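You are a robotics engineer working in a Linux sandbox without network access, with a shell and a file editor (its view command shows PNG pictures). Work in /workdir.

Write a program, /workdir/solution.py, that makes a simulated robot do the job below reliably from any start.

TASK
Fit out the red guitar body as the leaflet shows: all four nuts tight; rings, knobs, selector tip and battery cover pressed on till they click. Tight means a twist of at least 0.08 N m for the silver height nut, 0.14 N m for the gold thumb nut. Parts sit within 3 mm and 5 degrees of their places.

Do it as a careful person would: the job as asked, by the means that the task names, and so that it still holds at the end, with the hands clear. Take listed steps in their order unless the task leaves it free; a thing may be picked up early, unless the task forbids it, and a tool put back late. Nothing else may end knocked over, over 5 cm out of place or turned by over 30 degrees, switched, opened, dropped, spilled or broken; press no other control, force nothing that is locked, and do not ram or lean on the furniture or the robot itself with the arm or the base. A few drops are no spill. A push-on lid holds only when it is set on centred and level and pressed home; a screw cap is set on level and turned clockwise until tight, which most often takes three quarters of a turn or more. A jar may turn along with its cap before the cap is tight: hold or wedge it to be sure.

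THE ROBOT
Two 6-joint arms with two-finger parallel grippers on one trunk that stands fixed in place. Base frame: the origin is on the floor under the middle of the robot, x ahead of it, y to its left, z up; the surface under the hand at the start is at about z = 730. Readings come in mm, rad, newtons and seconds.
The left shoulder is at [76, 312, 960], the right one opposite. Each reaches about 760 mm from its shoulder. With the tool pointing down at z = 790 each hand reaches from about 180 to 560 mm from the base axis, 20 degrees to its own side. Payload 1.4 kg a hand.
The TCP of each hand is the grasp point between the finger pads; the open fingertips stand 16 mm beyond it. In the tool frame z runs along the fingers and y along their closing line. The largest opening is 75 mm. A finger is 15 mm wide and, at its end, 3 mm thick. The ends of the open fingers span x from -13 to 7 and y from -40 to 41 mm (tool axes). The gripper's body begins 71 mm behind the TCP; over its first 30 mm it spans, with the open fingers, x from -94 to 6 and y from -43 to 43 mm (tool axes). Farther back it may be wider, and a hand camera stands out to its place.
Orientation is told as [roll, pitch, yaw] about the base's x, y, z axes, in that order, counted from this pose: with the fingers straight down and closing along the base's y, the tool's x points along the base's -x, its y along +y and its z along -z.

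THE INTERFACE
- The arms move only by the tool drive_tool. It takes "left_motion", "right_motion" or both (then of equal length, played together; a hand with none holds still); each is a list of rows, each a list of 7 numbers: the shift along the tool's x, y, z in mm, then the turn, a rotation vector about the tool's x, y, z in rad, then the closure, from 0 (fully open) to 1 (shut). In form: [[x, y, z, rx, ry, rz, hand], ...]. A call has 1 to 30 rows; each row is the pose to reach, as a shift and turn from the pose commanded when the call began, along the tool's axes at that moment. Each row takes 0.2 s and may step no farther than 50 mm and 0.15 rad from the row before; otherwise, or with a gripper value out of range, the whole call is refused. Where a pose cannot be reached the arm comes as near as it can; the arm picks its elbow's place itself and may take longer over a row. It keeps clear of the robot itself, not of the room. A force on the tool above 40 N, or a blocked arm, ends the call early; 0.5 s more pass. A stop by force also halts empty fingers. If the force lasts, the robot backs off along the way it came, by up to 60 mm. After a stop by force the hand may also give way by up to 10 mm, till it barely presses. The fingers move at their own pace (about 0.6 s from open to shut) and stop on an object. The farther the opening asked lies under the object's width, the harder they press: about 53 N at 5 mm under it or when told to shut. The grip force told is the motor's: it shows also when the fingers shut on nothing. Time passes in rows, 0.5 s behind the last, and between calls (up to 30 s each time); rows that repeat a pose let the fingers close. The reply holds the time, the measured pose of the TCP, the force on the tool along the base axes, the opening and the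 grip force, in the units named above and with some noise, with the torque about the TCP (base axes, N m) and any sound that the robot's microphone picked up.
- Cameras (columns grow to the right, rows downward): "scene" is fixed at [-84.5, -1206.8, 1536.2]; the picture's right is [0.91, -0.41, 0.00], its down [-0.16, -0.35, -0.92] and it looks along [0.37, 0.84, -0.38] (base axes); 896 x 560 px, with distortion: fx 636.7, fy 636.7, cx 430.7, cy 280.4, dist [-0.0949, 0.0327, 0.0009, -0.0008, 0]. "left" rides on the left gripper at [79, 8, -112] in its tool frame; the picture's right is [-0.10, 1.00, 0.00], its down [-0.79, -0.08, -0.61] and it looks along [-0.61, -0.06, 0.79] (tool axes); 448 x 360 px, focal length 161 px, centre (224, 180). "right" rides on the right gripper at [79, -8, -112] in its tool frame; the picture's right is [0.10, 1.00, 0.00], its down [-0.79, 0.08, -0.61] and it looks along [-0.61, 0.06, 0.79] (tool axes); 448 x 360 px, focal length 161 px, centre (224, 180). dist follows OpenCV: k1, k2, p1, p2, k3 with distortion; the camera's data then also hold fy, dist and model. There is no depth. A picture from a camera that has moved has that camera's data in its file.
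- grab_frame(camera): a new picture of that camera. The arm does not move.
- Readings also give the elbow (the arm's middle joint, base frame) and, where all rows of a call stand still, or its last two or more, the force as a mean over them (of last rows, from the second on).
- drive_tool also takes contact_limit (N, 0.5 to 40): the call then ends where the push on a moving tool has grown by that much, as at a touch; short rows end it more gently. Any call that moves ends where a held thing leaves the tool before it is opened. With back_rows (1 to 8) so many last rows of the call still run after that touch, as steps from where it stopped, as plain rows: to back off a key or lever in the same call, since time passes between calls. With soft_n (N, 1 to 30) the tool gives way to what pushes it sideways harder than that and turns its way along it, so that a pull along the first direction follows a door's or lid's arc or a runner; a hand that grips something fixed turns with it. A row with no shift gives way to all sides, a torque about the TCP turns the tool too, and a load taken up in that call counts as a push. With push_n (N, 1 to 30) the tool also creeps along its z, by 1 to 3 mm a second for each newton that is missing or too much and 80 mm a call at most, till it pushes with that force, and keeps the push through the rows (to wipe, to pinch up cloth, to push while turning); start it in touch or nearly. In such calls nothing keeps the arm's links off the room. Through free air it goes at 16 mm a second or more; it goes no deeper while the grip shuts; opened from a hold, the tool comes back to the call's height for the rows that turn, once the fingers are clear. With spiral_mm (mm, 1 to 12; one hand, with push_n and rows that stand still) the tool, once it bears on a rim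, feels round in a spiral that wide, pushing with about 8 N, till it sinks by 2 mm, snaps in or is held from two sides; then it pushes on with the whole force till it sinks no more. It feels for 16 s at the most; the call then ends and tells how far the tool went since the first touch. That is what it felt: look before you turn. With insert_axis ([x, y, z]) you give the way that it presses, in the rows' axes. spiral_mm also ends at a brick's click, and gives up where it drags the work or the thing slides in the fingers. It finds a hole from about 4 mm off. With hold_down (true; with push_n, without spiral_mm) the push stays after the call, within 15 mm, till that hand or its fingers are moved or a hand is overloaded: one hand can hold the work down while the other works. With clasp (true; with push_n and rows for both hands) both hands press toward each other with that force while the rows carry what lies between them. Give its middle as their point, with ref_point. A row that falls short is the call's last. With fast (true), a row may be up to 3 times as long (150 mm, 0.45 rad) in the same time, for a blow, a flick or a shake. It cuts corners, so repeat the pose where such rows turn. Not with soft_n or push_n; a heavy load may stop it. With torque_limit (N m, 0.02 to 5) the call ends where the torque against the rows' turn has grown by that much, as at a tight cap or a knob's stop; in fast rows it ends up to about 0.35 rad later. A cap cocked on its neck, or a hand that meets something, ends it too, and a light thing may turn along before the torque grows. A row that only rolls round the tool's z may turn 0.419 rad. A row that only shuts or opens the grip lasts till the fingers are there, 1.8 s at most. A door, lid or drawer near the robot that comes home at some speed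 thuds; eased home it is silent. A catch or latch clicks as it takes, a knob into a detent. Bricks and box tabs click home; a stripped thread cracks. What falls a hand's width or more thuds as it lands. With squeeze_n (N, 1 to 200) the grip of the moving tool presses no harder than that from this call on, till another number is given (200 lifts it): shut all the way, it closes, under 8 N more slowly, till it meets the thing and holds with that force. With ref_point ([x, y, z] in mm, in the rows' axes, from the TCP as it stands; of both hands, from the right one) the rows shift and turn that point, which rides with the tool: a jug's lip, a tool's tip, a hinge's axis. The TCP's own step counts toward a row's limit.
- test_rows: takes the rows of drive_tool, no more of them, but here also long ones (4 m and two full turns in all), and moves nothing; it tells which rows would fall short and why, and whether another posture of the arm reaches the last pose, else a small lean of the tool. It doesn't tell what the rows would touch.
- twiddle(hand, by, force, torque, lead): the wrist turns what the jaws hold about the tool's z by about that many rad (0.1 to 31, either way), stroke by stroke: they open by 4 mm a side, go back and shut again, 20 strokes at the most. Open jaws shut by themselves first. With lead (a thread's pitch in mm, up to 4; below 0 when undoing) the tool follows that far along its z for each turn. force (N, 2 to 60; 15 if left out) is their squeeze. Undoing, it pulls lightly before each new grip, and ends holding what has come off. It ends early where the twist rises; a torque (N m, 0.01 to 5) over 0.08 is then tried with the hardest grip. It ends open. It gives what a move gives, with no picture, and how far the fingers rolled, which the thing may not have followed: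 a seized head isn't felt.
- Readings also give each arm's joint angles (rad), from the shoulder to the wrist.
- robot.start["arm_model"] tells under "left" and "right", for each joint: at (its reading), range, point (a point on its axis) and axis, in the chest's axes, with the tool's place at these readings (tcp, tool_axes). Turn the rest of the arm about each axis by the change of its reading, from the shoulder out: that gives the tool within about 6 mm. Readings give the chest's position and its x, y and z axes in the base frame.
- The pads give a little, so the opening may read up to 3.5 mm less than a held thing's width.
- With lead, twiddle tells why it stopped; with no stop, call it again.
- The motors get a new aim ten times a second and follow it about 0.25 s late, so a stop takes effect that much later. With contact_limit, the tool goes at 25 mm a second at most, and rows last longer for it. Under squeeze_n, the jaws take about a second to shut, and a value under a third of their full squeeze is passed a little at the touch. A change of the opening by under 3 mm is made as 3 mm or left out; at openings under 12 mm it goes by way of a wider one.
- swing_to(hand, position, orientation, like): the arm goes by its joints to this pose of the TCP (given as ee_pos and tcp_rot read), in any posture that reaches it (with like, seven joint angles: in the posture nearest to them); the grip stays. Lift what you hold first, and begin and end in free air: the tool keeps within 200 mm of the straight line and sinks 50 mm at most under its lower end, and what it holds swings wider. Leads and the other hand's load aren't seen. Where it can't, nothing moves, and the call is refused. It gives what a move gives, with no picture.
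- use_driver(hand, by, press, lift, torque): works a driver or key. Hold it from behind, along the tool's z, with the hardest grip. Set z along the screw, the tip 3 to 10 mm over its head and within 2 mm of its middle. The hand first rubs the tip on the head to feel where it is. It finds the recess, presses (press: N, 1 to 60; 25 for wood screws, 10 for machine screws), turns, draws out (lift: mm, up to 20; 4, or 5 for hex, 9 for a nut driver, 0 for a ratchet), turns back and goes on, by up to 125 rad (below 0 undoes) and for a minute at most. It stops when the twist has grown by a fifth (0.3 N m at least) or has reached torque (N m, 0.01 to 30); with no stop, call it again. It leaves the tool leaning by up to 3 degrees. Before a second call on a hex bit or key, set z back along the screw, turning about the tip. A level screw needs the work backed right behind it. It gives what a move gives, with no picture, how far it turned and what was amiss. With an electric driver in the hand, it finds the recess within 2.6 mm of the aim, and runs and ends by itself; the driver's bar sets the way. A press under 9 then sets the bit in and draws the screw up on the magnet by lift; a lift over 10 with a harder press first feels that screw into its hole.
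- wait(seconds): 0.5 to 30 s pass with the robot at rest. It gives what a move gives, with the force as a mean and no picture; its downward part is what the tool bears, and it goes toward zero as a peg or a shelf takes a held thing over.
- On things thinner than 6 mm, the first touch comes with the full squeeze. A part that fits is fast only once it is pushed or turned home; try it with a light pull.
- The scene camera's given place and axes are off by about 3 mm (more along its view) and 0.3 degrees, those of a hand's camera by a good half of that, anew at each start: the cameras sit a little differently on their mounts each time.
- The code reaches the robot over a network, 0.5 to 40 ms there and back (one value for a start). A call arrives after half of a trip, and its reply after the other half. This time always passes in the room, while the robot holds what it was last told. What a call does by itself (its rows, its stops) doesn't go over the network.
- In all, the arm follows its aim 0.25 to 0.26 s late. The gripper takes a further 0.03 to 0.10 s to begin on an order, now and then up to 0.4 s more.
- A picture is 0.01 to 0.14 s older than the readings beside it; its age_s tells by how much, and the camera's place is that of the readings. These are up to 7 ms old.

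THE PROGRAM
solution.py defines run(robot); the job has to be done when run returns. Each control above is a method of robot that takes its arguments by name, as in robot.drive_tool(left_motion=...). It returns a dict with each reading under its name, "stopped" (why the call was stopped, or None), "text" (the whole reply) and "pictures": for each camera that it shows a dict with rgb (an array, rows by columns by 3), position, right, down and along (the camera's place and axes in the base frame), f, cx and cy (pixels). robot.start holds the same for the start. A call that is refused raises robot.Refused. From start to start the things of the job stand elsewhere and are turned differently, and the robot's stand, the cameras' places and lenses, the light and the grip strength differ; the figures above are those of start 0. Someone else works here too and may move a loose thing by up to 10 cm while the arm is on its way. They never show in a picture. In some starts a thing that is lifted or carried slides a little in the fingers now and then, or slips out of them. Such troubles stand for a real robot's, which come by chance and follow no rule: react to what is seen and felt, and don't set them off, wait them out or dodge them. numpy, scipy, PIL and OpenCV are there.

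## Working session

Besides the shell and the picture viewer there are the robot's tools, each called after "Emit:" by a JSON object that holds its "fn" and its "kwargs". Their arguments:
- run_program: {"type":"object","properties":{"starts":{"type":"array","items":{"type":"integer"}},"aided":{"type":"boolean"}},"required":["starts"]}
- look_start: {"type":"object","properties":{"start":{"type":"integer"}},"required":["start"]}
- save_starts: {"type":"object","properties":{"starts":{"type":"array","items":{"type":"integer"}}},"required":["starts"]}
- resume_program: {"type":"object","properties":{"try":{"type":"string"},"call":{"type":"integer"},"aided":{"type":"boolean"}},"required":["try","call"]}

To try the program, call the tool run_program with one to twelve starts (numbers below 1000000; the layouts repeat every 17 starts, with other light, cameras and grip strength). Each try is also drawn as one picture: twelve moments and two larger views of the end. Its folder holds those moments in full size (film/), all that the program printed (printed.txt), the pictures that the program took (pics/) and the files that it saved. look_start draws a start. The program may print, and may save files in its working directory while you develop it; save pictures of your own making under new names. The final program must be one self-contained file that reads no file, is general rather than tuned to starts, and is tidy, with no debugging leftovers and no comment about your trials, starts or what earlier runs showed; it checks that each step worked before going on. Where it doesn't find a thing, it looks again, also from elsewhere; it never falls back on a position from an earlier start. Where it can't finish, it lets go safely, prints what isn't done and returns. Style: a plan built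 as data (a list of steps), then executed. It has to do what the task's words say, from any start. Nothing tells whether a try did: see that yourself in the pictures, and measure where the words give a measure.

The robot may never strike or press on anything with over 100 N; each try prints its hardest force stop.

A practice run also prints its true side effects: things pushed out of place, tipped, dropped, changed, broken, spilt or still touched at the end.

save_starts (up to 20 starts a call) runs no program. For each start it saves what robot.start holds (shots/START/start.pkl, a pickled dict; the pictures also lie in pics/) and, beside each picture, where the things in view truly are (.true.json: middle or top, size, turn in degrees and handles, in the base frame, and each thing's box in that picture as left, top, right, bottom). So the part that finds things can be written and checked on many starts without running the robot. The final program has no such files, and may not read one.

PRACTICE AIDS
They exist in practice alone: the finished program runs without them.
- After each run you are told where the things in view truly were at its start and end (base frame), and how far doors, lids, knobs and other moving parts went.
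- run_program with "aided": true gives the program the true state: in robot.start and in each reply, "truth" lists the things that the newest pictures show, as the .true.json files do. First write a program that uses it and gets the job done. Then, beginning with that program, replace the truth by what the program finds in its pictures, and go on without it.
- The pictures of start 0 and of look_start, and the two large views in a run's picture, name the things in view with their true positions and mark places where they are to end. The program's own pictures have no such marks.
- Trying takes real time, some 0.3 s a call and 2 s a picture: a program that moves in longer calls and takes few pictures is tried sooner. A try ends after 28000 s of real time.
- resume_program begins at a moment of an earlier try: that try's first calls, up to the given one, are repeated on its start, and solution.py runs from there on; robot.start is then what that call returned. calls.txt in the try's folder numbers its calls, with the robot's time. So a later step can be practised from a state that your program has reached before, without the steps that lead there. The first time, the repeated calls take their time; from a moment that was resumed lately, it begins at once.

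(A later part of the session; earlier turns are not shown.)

```bash
cd /workdir && cat dev/70_act.py
```

```text
# ---------------------------------------------------------------- handling the parts

HOVER = 42.0  # how far over a grasp the hand takes its last look
NUT_TURNS = 6  # from the first thread to the stop
FREE_TWIST = 0.17  # about the most (N m) that the joints' friction adds to the twist that is read
OFFSETS = np.stack(np.meshgrid(*[np.arange(-8, 8.1, 0.25)] * 2), -1)  # by which a load may miss its hole
SIDE_VIEWS = ((-30, 0, 230, 0.3, 0.9, 0), (-60, 0, 210, 0.1, 1.5, 0.3), (0, -30, 210, 0.6, 0.4, -0.3),
              (-40, 0, 200, 0, -0.5, 0.3), (-30, 0, 220, 0.4, -1.4, -0.1), (-60, -20, 190, 0.7, -0.3, 0.1))
SURVEY = ((0, -190), (220, -140), (430, -140), (430, 90), (240, 90), (60, 140))  # mirrored for the left hand


class Bench:
    """The two hands, what is known of the parts, and the skills to handle them."""

    def __init__(self, robot):
        self.hands = [Hand(robot, side) for side in ("left", "right")]
        self.parts, self.busy, self.chart, self.bare = [], None, None, Ground([])
        self.body_marks = {name: (shape, np.eye(4)) for name, shape in {**POCKETS, "posts": POSTS}.items()}
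        self.trying, self.failed = None, []  # tool poses
        self.doubts = []  # the kinds and places that a close look did not bear out
        self.set_down = []  # the poses in which plain parts were left on the board

    @property
    def clicks(self):
        return sum(hand.clicks for hand in self.hands)

    def ground(self, part):
        """Everything but this part and what else it may have been taken for."""
        def same(other):
            near = np.linalg.norm(other.place - part.place) < 0.6 * (other.kind.girth + part.kind.girth)
            return other is part or near and not other.fitted and (other.kind is RING) == (part.kind is RING)

        return Ground([other for other in self.parts if not same(other)], self.failed)

    def loosen(self, board, body):
        for hand in self.hands:
            hand.geometry.loosen(board, body)

    def use(self, hand):
        """Get the other hand out of the way."""
        if self.busy not in (None, hand):
            self.busy.travel(PARKED, 0)
        self.busy = hand

    # Looking

    def screens(self):
        return FIXTURES + [(part.kind.shape, part.pose) for part in self.parts if part.fitted]

    def marks(self, body=np.eye(4)):
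        return [(shape, body @ T) for shape, T in self.body_marks.values()]

    def look(self, hand):
        """A picture that puts the hand into the frame of the board."""
        view, geometry, screens = hand.look(), hand.geometry, self.screens()
        body = learn_from(hand, view, self.marks(), screens, on_body=True)
        learn_from(hand, view, BOARD_MARKS, screens)
        marks = BOARD_MARKS + ([] if body is None else self.marks(geometry.marks(True)))
        result = fit([view], marks, np.eye(4), geometry.doubt(hand.q, hand.lag), (3, 2), screens=screens)
        if result.score > 0.5 and result.amount > 20:
            hand.align(view, result.pose)
        return view

    def look_at_body(self, hand):
        """A picture that puts the hand into the frame of the body, which may just have been pushed."""
        self.loosen(0, 0.7)
        view, geometry, screens = hand.look(), hand.geometry, self.screens()
        body, expected = learn_from(hand, view, self.marks(), screens, on_body=True), geometry.marks(True)
        cov = geometry.doubt(hand.q, hand.lag, on_body=True) + BODY_PLAY
        hand.align(view, expected if body is None else fit([view], self.marks(), body, cov, (3, 2), expected, screens).pose)
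        return view

    def watch(self, hand, keep=None):
        """Look, and bring the list of the loose parts, but for one to keep, in line with what is seen."""
        view = self.look(hand)
        self.chart.add(view, self.screens())
        earlier, self.parts = self.parts, [part for part in self.parts if part.fitted or part is keep]
        for kind in KINDS:
            taken = [part.place for part in self.parts if part.kind is kind]
            spare = min(2, sum(other is kind for other, _ in self.doubts))
            for spot in self.chart.spots(kind, taken, kind.count - len(taken) + spare):
                same = [part for part in earlier if part.kind is kind and part not in self.parts
                        and np.linalg.norm((part.place - spot)[:2]) < 14 + 0.3 * kind.radius]
                part = same[0] if same else Part(kind, resting(kind, np.eye(3), spot))
                distance = np.linalg.norm(view.eye - spot)
                if distance < min(0.75 * part.seen_at, 330) and view.shows(spot[None] + 7 * Z, 12)[0]:
                    part.pose, part.seen_at = self.right_way(kind, locate(kind, [view], self.bare, spot, False)), distance
                self.parts.append(part)
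        return view

    def face(self, hand, target, distance, *angles, floor=SAFE_Z):
        """Turn a hand's camera on a spot; False if the arm can't."""
        goal = hand.reachable_gaze(np.array(target, float), distance, *angles, floor=floor)
        if goal is not None:
            self.use(hand)
            hand.opening = FULL_OPENING
            hand.travel(goal, 4)
        return goal is not None

    def watch_spot(self, hand, *how, **options):
        return self.watch(hand) if self.face(hand, *how, **options) else None

    def survey(self, hand, turn=0.0):
        for x, y in SURVEY:
            self.watch_spot(hand, (-hand.chain.mirror * x, y, BOARD_Z - BODY_Z), 240, 0.1, turn)

    def start_up(self):
        """Let each arm learn where it truly is over the body, and find the parts."""
        for hand in sorted(self.hands, key=lambda hand: hand.q[0]):
            hand.travel(PARKED, 0)
        for hand in self.hands:
            self.use(hand)
            hand.relax()
            hand.geometry.fit_mount([hand.robot.start["pictures"][hand.side]], FULL_OPENING)
            find_body(hand, BOARD_MARKS + self.marks())
            hand.ground, self.chart = self.bare, self.chart or Chart(self.bare, hand.geometry.body)
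            for x, y, *how in SIDE_VIEWS:
                self.watch_spot(hand, (x, y, 0), *how)
            self.survey(hand)

    def nearest_hand(self, place):
        return min(self.hands, key=lambda hand: np.linalg.norm(place - hand.shoulder) - 60 * (hand is self.busy))

    def find(self, kind, near=None):
        """A loose part of this kind; if none is known, the bench is searched again from other sides."""
        def doubts(part):
            return sum(other is kind and np.linalg.norm(place - part.place) < 30 for other, place in self.doubts)

        for turn in (0.9, -0.9, 0.0, None):
            loose = [part for part in self.parts if part.kind is kind and not part.fitted and doubts(part) < 4]
            if loose:
                return min(loose, key=lambda part: doubts(part) + (0 if near is None else min(np.linalg.norm(part.place - near) / 60, 1.5)))
            if turn is not None:
                say(f"  searching for the {kind.name}")
                self.chart.weight *= 0.1
                self.doubts = []
                for hand in sorted(self.hands, key=lambda hand: hand is not self.busy):
                    self.watch_spot(hand, (-40, 0, 0), 220, 0.1, turn)
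                    self.survey(hand, turn)
        raise Trouble(f"no {kind.name} was found")

    def right_way(self, kind, pose):
        """A plain part is taken to lie as it was set down; else to be upright, or to have toppled off a step."""
        place, axis = pose[:3, 3], pose[:3, 2]
        top = axis[2] + 0.02 * (self.bare.height((place - 25 * axis)[:2]) - self.bare.height((place + 25 * axis)[:2]))
        top += sum(4 * T[:3, 2] @ axis for T in self.set_down if np.linalg.norm(T[:3, 3] - place) < 45)
        return pose @ OVER if kind.plain and top < 0 else pose

    def examine(self, part, views, ground):
        """Find a loose part's pose in these views; False unless they all show it there."""
        kind = part.kind
        pose = self.right_way(kind, locate(kind, views, ground, part.place))
        likeness = np.array([Likeness(kind, [view], pose[:3, 3]).of(pose) for view in views])
        edges = np.array([fit([view], kind.shape, pose, spread(0.5, 0.01), (2,)).score for view in views])
        shown = ((likeness > max(0.15, 0.3 * likeness.max())) | (edges > 0.5)).all()
        shown &= (likeness + 2 * np.maximum(edges - 0.6, 0)).max() > 0.15
        note(tag="examine", kind=kind.name, spot=part.place.copy(), pose=pose, shown=shown, views=[(view.n, view.pose, view.tool) for view in views], parts=[(other.kind.name, other.pose) for other in self.parts if other.fitted])
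        part.pose, part.seen_at = (pose, 0) if shown else (part.pose, 200)
        say(f"  seen {likeness.round(2).tolist()} {edges.round(2).tolist()} {pose[:3, 3]} T{np.degrees(angle(pose[:3, 2], Z)):.0f} {against_truth(self.busy, Part(kind, pose))}")
        return shown

    # Taking and setting down

    def sight(self, step, goal, near, move_cost):
        """Look at a loose part from aside and from over it; gives the part and the move that takes it."""
        kind, hand, blocked = step.kind, None, 0
        for turn in (0.8, -0.8, 0.0) * 3:
            part = self.find(kind, near)
            if hand is None or np.linalg.norm(part.place - near) > 60:
                hand = self.nearest_hand(part.place)
            near, move = part.place, None
            views = [self.watch_spot(hand, near, 175, 0.0, turn, floor=near[2] + 45)]
            if views[0] is None:
                self.chart.forget(kind, near, kind.radius + 20)
                self.parts.remove(part)
            for _ in range(4):
                ground, planned = self.ground(part), part.pose
                if part not in self.parts:
                    break
                if not self.examine(part, views[-3:], ground):
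                    if len(views) == 1 or not self.examine(part, views[-1:], ground):
                        self.doubts.append((kind, near))
                        break
                    del views[:-1]
                pose = kind.nearest(part.pose, planned)
                if move and apart(pose, planned, 25) < 2.5:
                    move.tool = pose @ inv(planned) @ move.tool
                    return part, move
                earlier, move = move, plan_move(self.hands, ground, part, step, goal, hand, move_cost)
                if move is None:
                    blocked += 1
                    if blocked % 2 == 0:
                        near = self.slide(part)
                    break
                if move.hand is not hand:
                    hand = move.hand
                    break
                if earlier and apart(earlier.tool, move.tool) < 20:
                    return part, move
                hand.opening, self.trying = ground.opening(hand.geometry, move.tool, move.width), move.tool
                hand.travel(raised(move.tool, HOVER), 3)
                views.append(self.watch(hand, part))
        raise Trouble(f"no way was found to take the {kind.name}")

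    def touch(self, hand, tool, look):
        """Set shut fingers on a thing."""
        self.use(hand)
        hand.opening, self.trying = 0.0, tool
        hand.travel(raised(tool, HOVER), 3)
        look(hand)
        hand.settle(raised(tool, 12), 1.5)
        hand.glide(tool)

    def slide(self, part):
        """Draw a part that can't be taken where it lies over the bench; gives where it should be then."""
        plan = plan_slide(self.hands, self.ground(part), part)
        if plan is None:
            raise Trouble(f"there is no room to take the {part.kind.name}")
        shift, hand, tool = plan
        say(f"  slide by {shift} {hand.side} tilt {np.degrees(angle(tool[:3, 2], -Z)):.0f}")
        self.touch(hand, tool, self.look)
        for share in np.linspace(0, 1, int(np.linalg.norm(shift) / 40) + 2):
            miss = hand.glide(frame(share * shift) @ tool, 4 * (0.5 * unit(share * shift) - Z), shake=())
            say(f"    miss {miss[:3]} {reading(hand)}")
        hand.rise(HOVER)
        self.chart.forget(part.kind, part.place, part.kind.radius + 25)
        self.parts.remove(part)
        self.watch_spot(hand, part.place + shift, 230)
        return part.place + shift

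    def pick(self, part, move):
        hand, self.trying = move.hand, move.tool
        hand.opening = self.ground(part).opening(hand.geometry, move.tool, move.width)
        miss = hand.come_down(move.tool, 20, 1.5)
        say(f"  {hand.side} tilt {np.degrees(angle(move.tool[:3, 2], -Z)):.0f} final {move.final} opening {hand.opening:.0f} miss {miss[:3]}")
        if np.linalg.norm(miss) > 4:
            raise Trouble(f"the fingers did not get round the {part.kind.name}")
        hand.grip(0, squeeze_n=200)
        say(f"  width {hand.width} of {move.width}")
        if not -3.6 < hand.width - move.width < 2.5 or hand.width < 1:
            raise Trouble(f"the {part.kind.name} did not lie between the fingers as planned")
        hand.load, hand.hold = part, inv(move.tool) @ part.pose
        hand.hold[::2, 3] = (inv(hand.pose) @ part.pose)[::2, 3]
        hand.grasp = hand.hold
        self.set_down = [T for T in self.set_down if np.linalg.norm(T[:3, 3] - part.place) > 45]
        self.chart.forget(part.kind, part.place, part.kind.radius + 25)
        hand.rise(35)
        self.trying = None
        self.refit_load(hand, self.look(hand))

    def refit_load(self, hand, view):
        """Bring the hold up to date with a picture; gives how far the load has moved in the fingers."""
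        part, start, R = hand.load, view.tool @ hand.hold, view.tool[:3, :3]
        sight = unit(start[:3, 3] - view.eye)
        cov = in_axes(R, spread([1.2, 0.5, 1.2], [0.01, 0.02, 0.015]))
        cov[:3, :3] -= 0.9 * np.outer(cov[:3, :3] @ sight, cov[:3, :3] @ sight) / (sight @ cov[:3, :3] @ sight)
        result = fit([view], part.kind.shape, start, cov, (4, 3, 2), view.tool @ hand.grasp)
        likeness, steps = Likeness(part.kind, [view], start[:3, 3]), RANDOM.normal(size=(300, 2))
        slid = evolve(likeness, Rotation.from_rotvec(steps[:, :1] * 0.15 * R[:, 1]).as_matrix() @ start[:3, :3],
                      start[:3, 3] + steps[:, 1:] * 4 * Z, 1.5 * Z, 0.06 * R[:, 1], (1.2, 1.2, 0.5, 0.5, 0.5), along=True)
        other = fit([view], part.kind.shape, slid, cov, (2, 2))
        gain = likeness.of(other.pose) - likeness.of(result.pose)
        if gain > 0.15 and other.score > result.score + 0.08 and other.found > 1.2 * result.found:
            result, hand.grasp = other, inv(view.tool) @ other.pose
        moved = apart(start, result.pose, part.kind.radius)
        note(tag="load", twist=twist_to(hand.hold, inv(view.tool) @ result.pose), score=result.score, pose=result.pose, view=view.pose, kind=part.kind.name)
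        if result.score > 0.3:
            hand.hold = inv(view.tool) @ result.pose
        part.pose = view.tool @ hand.hold
        say(f"    load {result.score:.2f} found {result.found:.0f}/{other.found:.0f} value {likeness.of(result.pose):.2f} gain {gain:.2f} moved {moved:.1f} {against_truth(hand, part)}")
< truncated lines 273-316 >
...   return move.hand
            near = self.put(move.hand, move.target)
        raise Trouble(f"no good hold of the {step.kind.name} was found")

    def recover(self):
        """After a trouble, rise clear, and set a part that is still held down on the bench."""
        hand = self.busy
        hand.relax()
        self.loosen(1.5, 1.5)
        if hand.load and hand.width < 1:
            say("  lost the load")
            self.parts.remove(hand.load)
            hand.load = None
        elif self.trying is not None:
            self.failed.append(self.trying)
        place, self.trying = hand.pose[:3, 3], None
        if hand.load is None and hand.opening == 0:
            hand.grip(hand.width + 2 * LEAST_ROOM, squeeze_n=200)
        with contextlib.suppress(Trouble):
            hand.rise(max(-hand.headroom(hand.pose), 5))
        if hand.load is None:
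            self.watch_spot(hand, [*place[:2], BOARD_Z - BODY_Z], 230)
            return
        self.refit_load(hand, self.look(hand))
        kind = hand.load.kind
        targets = self.ground(hand.load).rests(kind, hand.geometry.body, kind.lies)
        targets = sorted(targets, key=lambda T: np.linalg.norm(T[:3, 3] - place) - 300 * T[2, 2])
        for drop, target in itertools.product((4, 15), targets):
            with contextlib.suppress(Trouble):
                if hand.load:
                    self.put(hand, target, drop)

    # Fitting

    def refit_base(self, hand, view, part):
        cov = spread([1.0, 1.0, 0.3], [0.003, 0.003, 0.02]) + hand.geometry.doubt(hand.q, hand.lag, part.place)
        result = fit([view], part.kind.shape, part.pose, cov, (3, 2, 2), screens=self.screens())
        note(tag="fit", score=result.score, pose=result.pose, view=view.pose, kind=part.kind.name)
        say(f"    base {result.score:.2f} {result.pose[:3, 3]}")
        return result.pose if result.score > 0.4 else part.pose

    def insert(self, hand, step, base):
        """Bring the load over its place and dab it on the rim, each time where the hole most likely is, till it sinks in."""
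        part = hand.load
        tools = step.goal(base) @ part.kind.placings @ inv(hand.hold)
        cost, lift = pose_costs(hand, self.ground(part), tools, hand.width, step.drop + 1, spare=0.02)
        if not np.isfinite(cost.min()):
            raise Trouble(f"the {part.kind.name} can't be brought to its place in this hold")
        tool, lift = tools[cost.argmin()], lift[cost.argmin()]
        goal, self.trying = tool @ hand.hold, tool
        say(f"  fitting at tilt {np.degrees(angle(tool[:3, 2], -Z)):.0f} lift {lift:.1f}")

        def aim():
            view = self.look_at_body(hand)
            moved = self.refit_load(hand, view)
            shift = self.refit_base(hand, view, base) @ inv(base.pose) if base else np.eye(4)
            return frame(apply(shift, goal[:3, 3]), levelled(shift, 0)[:3, :3] @ goal[:3, :3]) @ inv(hand.hold), moved

        top, enough, jams, clicks = step.entry, min(0.6 * step.entry, 5.0), 0, self.clicks
        shallow = top < 6  # such a part is known to be in only by its click, or against the rim's height as it was felt
        hand.travel(raised(tool, top + 24), 3)
        hand.settle(raised(aim()[0], top + 11), 2)
        belief = fresh = hole_chances(unit(goal[:3, 3] - apply(tool, hand.geometry.mount[:3, 3])))
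        for attempt in range(22):
            tool, moved = aim()
            belief = fresh if moved > 2.5 else belief
            feeling = shallow and not step.clicks and attempt == 0
            offset = 4.5 * unit(tool[:2, 1]) if feeling else OFFSETS.reshape(-1, 2)[cv2.GaussianBlur(belief, (0, 0), 3).argmax()]
            landed, now = self.dab(hand, tool, offset, top)
            say(f"  dab {attempt} aim {offset} top {top:.1f} landed {landed} now {now}")
            entered = now[2] < top - enough and np.linalg.norm(now[:2]) < 9 and not feeling
            if entered and part.kind.plain:
                hand.wiggle()
                say(f"    then {hand.pose[2, 3] - tool[2, 3]:.1f}")
                if hand.pose[2, 3] - tool[2, 3] < min(top - step.entry - step.thread / 2, -1):
                    self.reject(hand, hand.hold)
            if step.clicks and self.clicks == clicks and (entered or shallow):
                hand.press(step.clicks)
            if self.clicks > clicks:
                return
            jams += entered and not (shallow and step.clicks)
            if entered and not step.clicks and (self.sink(hand, tool, lift) or jams > 1):
                return
            belief = belief * (1 - 0.6 * np.exp(-(((OFFSETS - landed[:2]) ** 2).sum(-1) / 1.2 ** 2) ** 2))
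            top = now[2] if feeling else max(top, min(now[2], top + 2))
            hand.glide(raised(hand.pose, tool[2, 3] + top + 9 - hand.pose[2, 3]), shake=())
            if jams > 4:
                break
        raise Trouble(f"the {part.kind.name} did not go in")

    def reject(self, hand, hold):
        """Give up a nut that has slid past its thread: it is held upside down."""
        hand.hold = hand.grasp = hold @ OVER
        hand.load.fitted, hand.load.turned, self.trying = False, 0.0, None
        raise Trouble(f"the {hand.load.kind.name} found no thread that way up")

    def dab(self, hand, tool, offset, top):
        """Come down on one spot and stir; gives where the tool landed and where it got to, from its goal."""
        hand.settle(hand.over(frame(tool[:3, 3] + [*offset, top], tool[:3, :3]), 8), 1.0)
        clicks = self.clicks
        hand.dip(hand.pose[2, 3] - tool[2, 3] - top + 5)
        landed = now = twist_to(tool, hand.pose)[:3]
        for _ in range(4):
            if now[2] < top - 6 or self.clicks > clicks:
                break
            hand.wiggle()
            before, now = now, twist_to(tool, hand.pose)[:3]
            if before[2] - now[2] < 0.7:
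                break
        return landed, now

    def sink(self, hand, tool, lift):
        """Lower a load that has entered its hole, as far as the fingers can follow; False if it sticks."""
        goal = frame([*hand.pose[:2, 3], tool[2, 3] + lift], tool[:3, :3])
        left = hand.glide(raised(goal, -1.5))[2] - 1.5 if hand.pose[2, 3] > goal[2, 3] + 2 else 0
        for force in (2, 4, 6, 8):
            say(f"  sink left {left:.1f} {reading(hand)}")
            if left < 1.5:
                break
            hand.wiggle(force, 4)
            left = hand.pose[2, 3] - goal[2, 3]
        return left < 4

    def place(self, step):
        """Fetch a part, put it in its place, press it on if it is to click, and let go; gives the part."""
        base = next((part for part in self.parts if part.fitted and part.kind is step.on), None)
        hand = self.fetch(step, step.goal(base))
        self.doubts = []
        part, clicks = hand.load, self.clicks
        try:
            self.insert(hand, step, base)
        except Trouble:
            if not step.clicks or self.clicks <= clicks:
                raise
        part.pose = step.goal(base) if step.kind.round else step.kind.nearest(step.goal(base), hand.pose @ hand.hold)
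        part.seat, part.fitted, self.trying = frame(step.seat), True, None
        self.let_go(hand)
        hand.rise(HOVER)
        return part

    def inspect(self, part, home):
        """Where a part truly sits that should be at home, from one view or, in doubt, from more; None if it is not there."""
        hand, kind, views = self.busy, part.kind, []
        for turn in (None, 1.2, -1.2):
            if turn is None or self.face(hand, home[:3, 3], 150, 0.2, turn):
                views.append(self.look_at_body(hand))
                seated = fit(views, kind.shape, home, spread([1, 1, 0.5], [0.005, 0.005, 0.02]), (3, 2, 2), home, self.screens())
                others = [fit(views, kind.shape, raised(home, high), spread([1, 1, 4], [0.05, 0.05, 0.02]), (3, 2, 2), home,
                              self.screens()) for high in (3, 7, 12)]
                other = max(others, key=lambda result: result.found)
                best = other if other.score > seated.score + 0.1 and other.found > 1.15 * seated.found else seated
                note(tag="fit", score=best.score, pose=best.pose, view=views[-1].pose, kind=kind.name)
                say(f"  inspect {seated.score:.2f}/{other.score:.2f} found {seated.found:.0f}/{other.found:.0f} like {Likeness(kind, views, home[:3, 3]).of(best.pose):.2f} off {twist_to(home, best.pose) * [1, 1, 1, 57, 57, 57]} {truth_only(hand, part)}")
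                if best.score > 0.4 and sits(kind, best.pose, home):
                    break
        return best.pose if best.score > 0.4 or Likeness(kind, views, home[:3, 3]).of(best.pose) > 0 else None

    def poke(self, part, side):
        """Press on a part's top, toward this side, with shut fingers."""
        point = top_of(part, side)
        _, hand, tool = plan_touch(self.hands, self.ground(part), point)
        if hand is not None:
            say(f"  poke at {point} {hand.side} tilt {np.degrees(angle(tool[:3, 2], -Z)):.0f}")
            self.touch(hand, tool, self.look_at_body)
            hand.wiggle(5, 2)
            say(f"    felt {hand.pose[2, 3] - tool[2, 3]:.1f}")
            hand.rise(HOVER)
            hand.grip(40)

    def make_sure(self, part, step):
        """See that a part that has not clicked sits in its place; if not, help it down, or give it up as loose."""
        home = part.pose
        for side in (0 * X, X, -X, None):
            pose = home if step.clicks or part.turned else self.inspect(part, home)
            if pose is not None and sits(part.kind, pose, home):
                if step.covers:
                    part.pose = levelled(pose, home[2, 3])
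                    self.body_marks[step.covers] = (part.kind.shape, part.pose)
                return
            if pose is None or side is None:
                break
            uphill = unit(-pose[:3, 2] * [1, 1, 0] + 0.05 * side) * (pose[2, 2] < 0.997 or side.any())
            part.pose = pose
            try:
                self.poke(part, 0.6 * part.kind.radius * uphill)
            finally:
                part.pose = home
        self.parts.remove(part)
        raise Trouble(f"the {part.kind.name} did not come to sit in its place")

    def tighten(self, nut, step):
        """Screw a nut down, stroke by stroke, till it resists with more than its twist in two grips running."""
        plan = plan_stroke(self.hands, self.ground(nut), nut)
        if plan is None:
            raise Trouble(f"no way was found to turn the {nut.kind.name}")
        hand, tool, arc = plan
        centre, width, whole = nut.seat[:3, 3], nut.kind.pinches[0].width, 2 * np.pi * NUT_TURNS
        self.use(hand)
        hand.opening, self.trying = width + 2 * NUT_ROOM, tool
        hand.travel(raised(tool, HOVER), 3)
        say(f"  strokes {hand.side} tilt {np.degrees(angle(tool[:3, 2], -Z)):.0f} turn {np.degrees(arc):.0f}")
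        nut.turned, firm_grips = min(nut.turned, whole), 0
        for stroke in range(int(1.3 * whole / arc) + 4):
            if stroke % 3 == 0 or nut.turned > whole - 0.5:
                self.look_at_body(hand)
            high = step.thread * max(0, 1 - (nut.turned + arc / 2) / whole)
            start, nut.pose = raised(tool, high), raised(nut.seat, high)
            miss = hand.come_down(start, 13, 1.8)
            if np.linalg.norm(miss) > 5:
                raise Trouble(f"the fingers did not get round the {nut.kind.name}")
            hand.grip(0, squeeze_n=200)
            say(f"    miss {miss} w {hand.width} {truth_only(hand, nut)}")
            if abs(hand.width - width + 1.3) > 2.6:
                raise Trouble(f"the {nut.kind.name} was not between the fingers")
            made, firm = self.stroke(hand, nut, start, arc, step.twist, firm_grips)
            firm_grips = firm_grips + 1 if firm else 0
            hand.grip(width + 2 * NUT_ROOM)
            end = about(centre, -made) @ raised(start, 18)
            hand.glide(end, shake=(), step=8)
            if firm_grips >= (2 if nut.turned > 0.97 * whole else 4):
                hand.rise(HOVER - 18)
                self.loosen(1.0, 2.0)
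                nut.pose, self.trying = nut.seat, None
                pose = None if nut.turned > 0.97 * whole else self.inspect(nut, nut.seat)
                if pose is None or pose[2, 3] < centre[2] + 2.5:
                    return
                raise Trouble(f"the {nut.kind.name} stuck before it was down")
            hand.circle(end, centre, made)
        if nut.kind.plain:
            self.tug(hand, nut, tool)
        raise Trouble(f"the {nut.kind.name} did not come tight")

    def tug(self, hand, nut, tool):
        """Pull lightly on a nut that turns freely, and reject it if it comes up."""
        hand.come_down(tool, 13, 1.8)
        opening = hand.opening
        hand.grip(0)
        hold, low = inv(hand.pose) @ nut.seat, hand.pose[2, 3]
        hand.rise(12)
        say(f"  tug {hand.pose[2, 3] - low:.1f} w {hand.width}")
        if hand.pose[2, 3] > low + 7 and hand.width > nut.kind.girth:
            hand.load = nut
            self.reject(hand, hold)
        hand.relax()
        hand.grip(opening)

    def stroke(self, hand, nut, start, arc, twist, wary):
        """Turn a gripped nut, in small steps near its stop; gives how far, and whether it resisted with the twist."""
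        centre, width, made = nut.seat[:3, 3], hand.width, 0.0
        limit = np.percentile(nut.twists + 5 * [FREE_TWIST], 85) + twist + 0.06
        while made < arc - 0.1 and abs(hand.width - width) < 2:
            free = 2 * np.pi * NUT_TURNS - 1.0 - nut.turned
            slipping = abs(hand.width - width) > 0.6
            piece = min(0.2 if wary or slipping else np.clip(free, 0.2, 1.4), arc - made)
            felt = hand.circle(about(centre, -made) @ start, centre, -piece, 2.0)
            made, nut.turned = made + piece, nut.turned + piece
            say(f"    turned {nut.turned / 2 / np.pi:.2f} twist {felt:.2f} of {limit:.2f} w {hand.width} off {twist_to(about(centre, -made) @ start, hand.pose) * [1, 1, 1, 57, 57, 57]}")
            if felt > limit:
                return made, True
            if free > 1.4:
                nut.twists.append(felt)
        return made, False


def hole_chances(sight):
    """How likely each offset is to meet a hole; pictures are least sure along their line of sight."""
    def bell(across, along):
        cov = across ** 2 * np.eye(2) + along ** 2 * np.outer(sight[:2], sight[:2])
        return np.exp(-0.5 * (OFFSETS @ np.linalg.inv(cov) * OFFSETS).sum(-1))

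    return bell(1.1, 1.2) + 0.06 * bell(2.5, 2.5) + 0.25 * bell(0.9, 5.5)


def sits(kind, pose, home):
    miss = twist_to(home, pose)
    return np.linalg.norm(miss[:3] * [0.7, 0.7, 1]) < 2.8 and np.linalg.norm(miss[3:]) < max(0.07, 2.2 / kind.radius)
```

```bash
cd /workdir && sed -n 272,320p dev/70_act.py; cat dev/80_job.py
```

```text
        say(f"    load {result.score:.2f} found {result.found:.0f}/{other.found:.0f} value {likeness.of(result.pose):.2f} gain {gain:.2f} moved {moved:.1f} {against_truth(hand, part)}")
        return moved

    def put(self, hand, target, drop=4):
        """Set the load down on the bench, aslant if it has to be and will fall upright."""
        part = hand.load
        kind, ground = part.kind, self.ground(part)
        spot = np.r_[target[:2, 3], ground.height(target[:2, 3])]
        slants = np.linspace(-1, 1, 17) * kind.topple * (target[2, 2] > 0.9)
        turns = [target @ alike @ frame(R=rot(slant * hand.hold[1, :3])) for slant in slants for alike in kind.alike]
        tools = np.array([resting(kind, T[:3, :3], spot) for T in turns]) @ inv(hand.hold)
        cost, lift = pose_costs(hand, ground, tools, hand.width, drop, spare=0.02)
        cost += 5 * np.abs(slants).repeat(len(kind.alike))
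        if not np.isfinite(cost.min()):
            raise Trouble(f"the {kind.name} can't be set down in this hold")
        tool = raised(tools[cost.argmin()], lift[cost.argmin()])
        self.trying = tool
        hand.travel(raised(tool, 28), 1)
        hand.settle(raised(tool, 14), 2.5)
        miss = hand.glide(tool)
        say(f"  put at {spot} tilt {np.degrees(angle(tool[:3, 2], -Z)):.0f} slant {np.degrees(slants[cost.argmin() // len(kind.alike)]):.0f} lift {lift[cost.argmin()]:.1f} miss {miss[:3]}")
        if miss[2] > 6:
            hand.rise(HOVER)
            raise Trouble(f"something was in the way of setting the {kind.name} down")
        part.pose, part.seen_at, self.trying = resting(kind, target[:3, :3], spot), np.inf, None
        self.let_go(hand)
        self.set_down += [part.pose] * kind.plain
        self.chart.expect(part)
        hand.rise(HOVER)
        self.watch(hand)
        return spot

    def let_go(self, hand):
        part, hand.load = hand.load, None
        for opening in (hand.width + 5, self.ground(part).opening(hand.geometry, hand.pose, hand.width + 1)):
            hand.grip(opening)

    def fetch(self, step, goal):
        """Take a part in a hold in which it can be fitted, setting it down between holds if need be; gives the hand."""
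        near = None
        for moves in range(7):
            part, move = self.sight(step, goal, near, MOVE_COST * (1 + moves))
            self.pick(part, move)
            if move.final:
                return move.hand
            near = self.put(move.hand, move.target)
        raise Trouble(f"no good hold of the {step.kind.name} was found")

    def recover(self):


# ---------------------------------------------------------------- the job


@dataclass(eq=False)
class Step:
    """One part of the leaflet, and how it goes on."""
    number: int  # of the leaflet's picture
    kind: Kind
    seat: tuple  # the part's middle when it is home
    entry: float  # how far over its seat, or its first thread, it meets the rim
    drop: float = 0.0  # how far over its seat it may be let go
    thread: float = 0.0  # how far it is screwed down
    twist: float = 0.0  # and with how many N m at least
    clicks: float = 0.0  # the most force (N) with which it is pressed till it clicks
    on: Kind = None  # the fitted part that it goes onto and is lined up with
    covers: str = None  # the pocket that it hides

    def goal(self, base=None):
        """Where the part goes in; on a base, it follows that one's play."""
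        pose = frame(np.add(self.seat, self.thread * Z))
        return pose if base is None else base.pose @ inv(base.seat) @ pose


PLAN = [
    Step(2, HEIGHT_NUT, (BRIDGE_X, BRIDGE_Y, 6), 14.5, drop=2, thread=5, twist=0.08),
    Step(2, HEIGHT_NUT, (BRIDGE_X, -BRIDGE_Y, 6), 14.5, drop=2, thread=5, twist=0.08),
    Step(2, TAILPIECE, (TAIL_X, 0, 9), 22.5, drop=6),
    Step(3, BRIDGE, (BRIDGE_X, 0, 15), 11.5, drop=4),
    Step(3, THUMB_NUT, (TAIL_X, TAIL_Y, 22), 3.2, thread=6, twist=0.14),
    Step(3, THUMB_NUT, (TAIL_X, -TAIL_Y, 22), 3.2, thread=6, twist=0.14),
    Step(4, SILVER_PICKUP, (PICKUP_X[0], 0, -1), 14, drop=6, covers="silver pickup"),
    Step(4, BLACK_PICKUP, (PICKUP_X[1], 0, -1), 14, drop=6, covers="black pickup"),
    Step(5, RING, (PICKUP_X[0], 0, 4), 11.6, clicks=32, on=SILVER_PICKUP),
    Step(5, RING, (PICKUP_X[1], 0, 4), 11.6, clicks=32, on=BLACK_PICKUP),
    Step(6, BATTERY, (*BATTERY_AT, -14), 22.5, drop=16),
    Step(6, SELECTOR, (*SELECTOR_AT, 5), 16, drop=5, covers="selector"),
    Step(6, PLATE, (*PLATE_AT, 2), 14.5, drop=5, covers="plate"),
    Step(7, COVER, (BATTERY_AT[0] + 0.3, BATTERY_AT[1] + 0.7, 5), 4, clicks=26, covers="battery"),
    Step(7, TIP, (*SELECTOR_AT, 23.5), 11.5, clicks=26, on=SELECTOR),
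    Step(7, KNOB, (PLATE_AT[0] + SHAFT_X, PLATE_AT[1], 15), 12, clicks=32, on=PLATE),
    Step(7, KNOB, (PLATE_AT[0] - SHAFT_X, PLATE_AT[1], 15), 12, clicks=32, on=PLATE),
]
TRIES = 5


def do_step(bench, step):
    """Carry one step out, with new tries after troubles."""
    part = None
    for tries_left in reversed(range(TRIES)):
        try:
            if part not in bench.parts or not part.fitted:
                part = bench.place(step)
            bench.make_sure(part, step)
            if step.thread:
                bench.tighten(part, step)
            bench.loosen(0.5, 1.0)
            return
        except Trouble as trouble:
            say(f"  TROUBLE {trouble} | {last_stop()}")
            with contextlib.suppress(Trouble):
                bench.recover()
            if not tries_left:
                raise Trouble(f"at step {step.number} of the leaflet, {trouble}") from trouble


def run(robot):
    bench, left = Bench(robot), list(PLAN)
    try:
        bench.start_up()
        say(known_parts(bench))
        while left:
            do_step(bench, left[0])
            del left[0]
    except Trouble as trouble:
        print(f"Stopped: {trouble}.")
    for hand in sorted(bench.hands, key=lambda hand: hand is not bench.busy):
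        with contextlib.suppress(Trouble):
            hand.travel(PARKED)
    print("Not done: " + ", ".join(step.kind.name for step in left) if left else "The guitar is fitted out.")
```

```bash
cd /workdir && grep -v "turned\|    miss" runs/031_start144/say.txt | sed -n 1,75p | cut -c1-210
```

```text
body [565.9  33.3] known 17 []
height nut t 136 call 95 real 107 cpu 17
  seen [1.21] [0.79] [-399.8 -192.8  -38.4] T55 err [-0.1 -0.7 -0.4] trueT 51
    plan 17.3 take 2.3 onward 5.3 stops 63
  seen [1.18, 1.31] [0.78, 0.86] [-399.9 -192.7  -37.5] T55 err [-0.2 -0.6  0.5] trueT 51
  left tilt 25 final False opening 38 miss [ 0.1 -0.2 -0. ]
  width 17.5 of 20.0
    load 0.85 found 28/29 value 0.55 gain 0.01 moved 0.6 err [ 0.1 -0.8  1.2] trueT 51
  put at [-306. -138.  -36.] tilt 10 slant -20 lift 3.6 miss [-0.8 -1.1 -0.4]
  seen [0.76] [0.84] [-303.3 -140.7  -32. ] T0 err [ 0.4 -0.6  0. ] trueT 0
    plan 8.7 take 1.7 onward 5.3 stops 0
  seen [0.75, 0.34] [0.84, 0.74] [-303.2 -140.5  -32. ] T0 err [ 0.4 -0.4  0. ] trueT 0
  left tilt 30 final True opening 38 miss [-1.1  4.9  6.2]
  TROUBLE the fingers did not get round the height nut | 
  seen [1.37] [0.84] [-241.8 -125.1  -32. ] T0 err [-0.1 -0.   0. ] trueT 0
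    plan 8.7 take 1.8 onward 5.3 stops 63
  seen [1.38, 1.24] [0.84, 0.83] [-241.8 -125.1  -32. ] T0 err [-0.1  0.   0. ] trueT 0
  left tilt 30 final True opening 38 miss [-0.9 -0.5  0.2]
  width 17.5 of 20.0
    load 0.88 found 37/15 value 0.06 gain 0.04 moved 0.4 err [-0.3 -0.3 -0.2] trueT 1
  fitting at tilt 31 lift 0.0
    load 0.72 found 31/17 value -0.81 gain 0.45 moved 0.2 err [-0.7 -0.8  0.6] trueT 2
    load 0.75 found 31/16 value -0.40 gain 0.25 moved 0.3 err [-1.3 -0.8  0.3] trueT 1
  dab 0 aim [0. 0.] top 14.5 landed [-0.4  0.6 17. ] now [-0.1  0.7 17. ]
    load 0.78 found 33/15 value -0.50 gain 0.29 moved 0.1 err [-0.5 -1.1  0.9] trueT 0
  dab 1 aim [ 0.  -0.8] top 16.5 landed [-0.2 -1.2 16.6] now [-0.5 -1.3  7.7]
  sink left 0.9 z 26.5 F [6.0, -1.2, 0.5] w 17.3
  inspect 0.60/0.61 found 32/32 like 0.51 off [-0.6  0.3 -0.  -0.1  0.   0. ] true [-79.6  36.9  11. ] yaw -175.0 T 0
  strokes left tilt 38 turn 90
height nut t 790 call 381 real 528 cpu 81
  seen [0.41] [0.75] [-303.8 -132.4  -32. ] T0 err [-0.1 -0.3  0. ] trueT 0
    plan inf take inf onward 2.3 stops 0
  seen [0.77] [0.83] [-304.1 -132.1  -32. ] T0 err [-0.4 -0.   0. ] trueT 0
    plan 4.3 take 1.8 onward 2.3 stops 0
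  seen [0.78, -0.1] [0.82, 0.56] [-304.2 -132.2  -32. ] T0 err [-0.6 -0.1  0. ] trueT 0
  left tilt 0 final True opening 38 miss [ 0.6 -0.3  0.6]
  width 23.3 of 20.0
  TROUBLE the height nut did not lie between the fingers as planned | 
  seen [0.49] [0.73] [-305.9 -129.6  -32. ] T0 err [-0.2 -0.5  0. ] trueT 0
    plan 4.4 take 1.8 onward 2.3 stops 0
  seen [0.47, -0.33] [0.74, 0.61] [-305.4 -130.1  -32. ] T0 err [ 0.3 -1.   0. ] trueT 0
  left tilt 0 final True opening 38 miss [-0.4 -0.3  6.8]
  TROUBLE the fingers did not get round the height nut | 
  seen [0.82] [0.76] [-288.7 -196.7  -44. ] T0 err [ 16.9 -67.6 -12. ] trueT 0
    plan 8.0 take 4.5 onward 2.3 stops 0
  seen [0.85, 0.07] [0.76, 0.53] [-288.7 -196.4  -44. ] T0 err [ 17.  -67.3 -12. ] trueT 0
  left tilt 7 final True opening 38 miss [-0.3  0.4  0.7]
  width 19.4 of 20.0
    load 0.59 found 31/28 value -0.05 gain -0.02 moved 2.1 err [-209.8 -232.4  -12.8] trueT 0
  fitting at tilt 8 lift 0.0
    load 0.64 found 34/25 value -0.82 gain 0.02 moved 0.1 err [ -3.4 -77.   42.8] trueT 0
    load 0.64 found 34/25 value -0.82 gain 0.03 moved 0.1 err [ -1.9 -75.8  30.1] trueT 0
  dab 0 aim [0. 0.] top 14.5 landed [ 0.1  1.  16.9] now [ 0.2  0.9 16.8]
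    load 0.65 found 32/23 value -0.84 gain 0.03 moved 0.5 err [  0.9 -74.4  32.8] trueT 0
  dab 1 aim [ 0.  -0.5] top 16.5 landed [-0.4 -0.2 11.3] now [-0.6 -1.   1.4]
  sink left 0.0 z 29.0 F [-5.9, 3.2, 0.6] w 18.5
  inspect 0.79/0.79 found 35/35 like -0.39 off [-0.3 -0.5 -0.   0.  -0.   0. ] true [-78.6  37.9   6. ] yaw -175.0 T 0
  strokes left tilt 15 turn 135
  TROUBLE the height nut did not come tight | 
  strokes left tilt 15 turn 120
  TROUBLE the height nut did not come tight | 
  strokes left tilt 38 turn 135
  TROUBLE the height nut did not come tight | 
  FAILED at step 2 of the leaflet, the height nut did not come tight
tailpiece t 2900 call 1628 real 1741 cpu 104
  seen [1.12] [0.83] [-201.1 -125.2  -29.5] T0 err [-0.5 -0.1  0.5] trueT 0
    plan 5.2 take 1.3 onward 3.5 stops 0
  seen [1.1, 0.89] [0.83, 0.84] [-200.8 -125.3  -29.5] T0 err [-0.2 -0.2  0.5] trueT 0
  left tilt 23 final True opening 36 miss [-0.2 -1.5  0. ]
  width 17.3 of 18.0
  TROUBLE the hand was stopped | stopped in row 6 (left hand): the held thing left the tool; the commanded pose is now the measured one
  lost the load
  seen [1.06] [0.85] [-203.3 -126.   -29.5] T0 err [-0.7  0.1  0.5] trueT 0
    plan 5.2 take 1.3 onward 3.5 stops 0
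  seen [1.02, 0.86] [0.85, 0.8] [-203.  -125.7  -29.5] T0 err [-0.4  0.4  0.5] trueT 0
```

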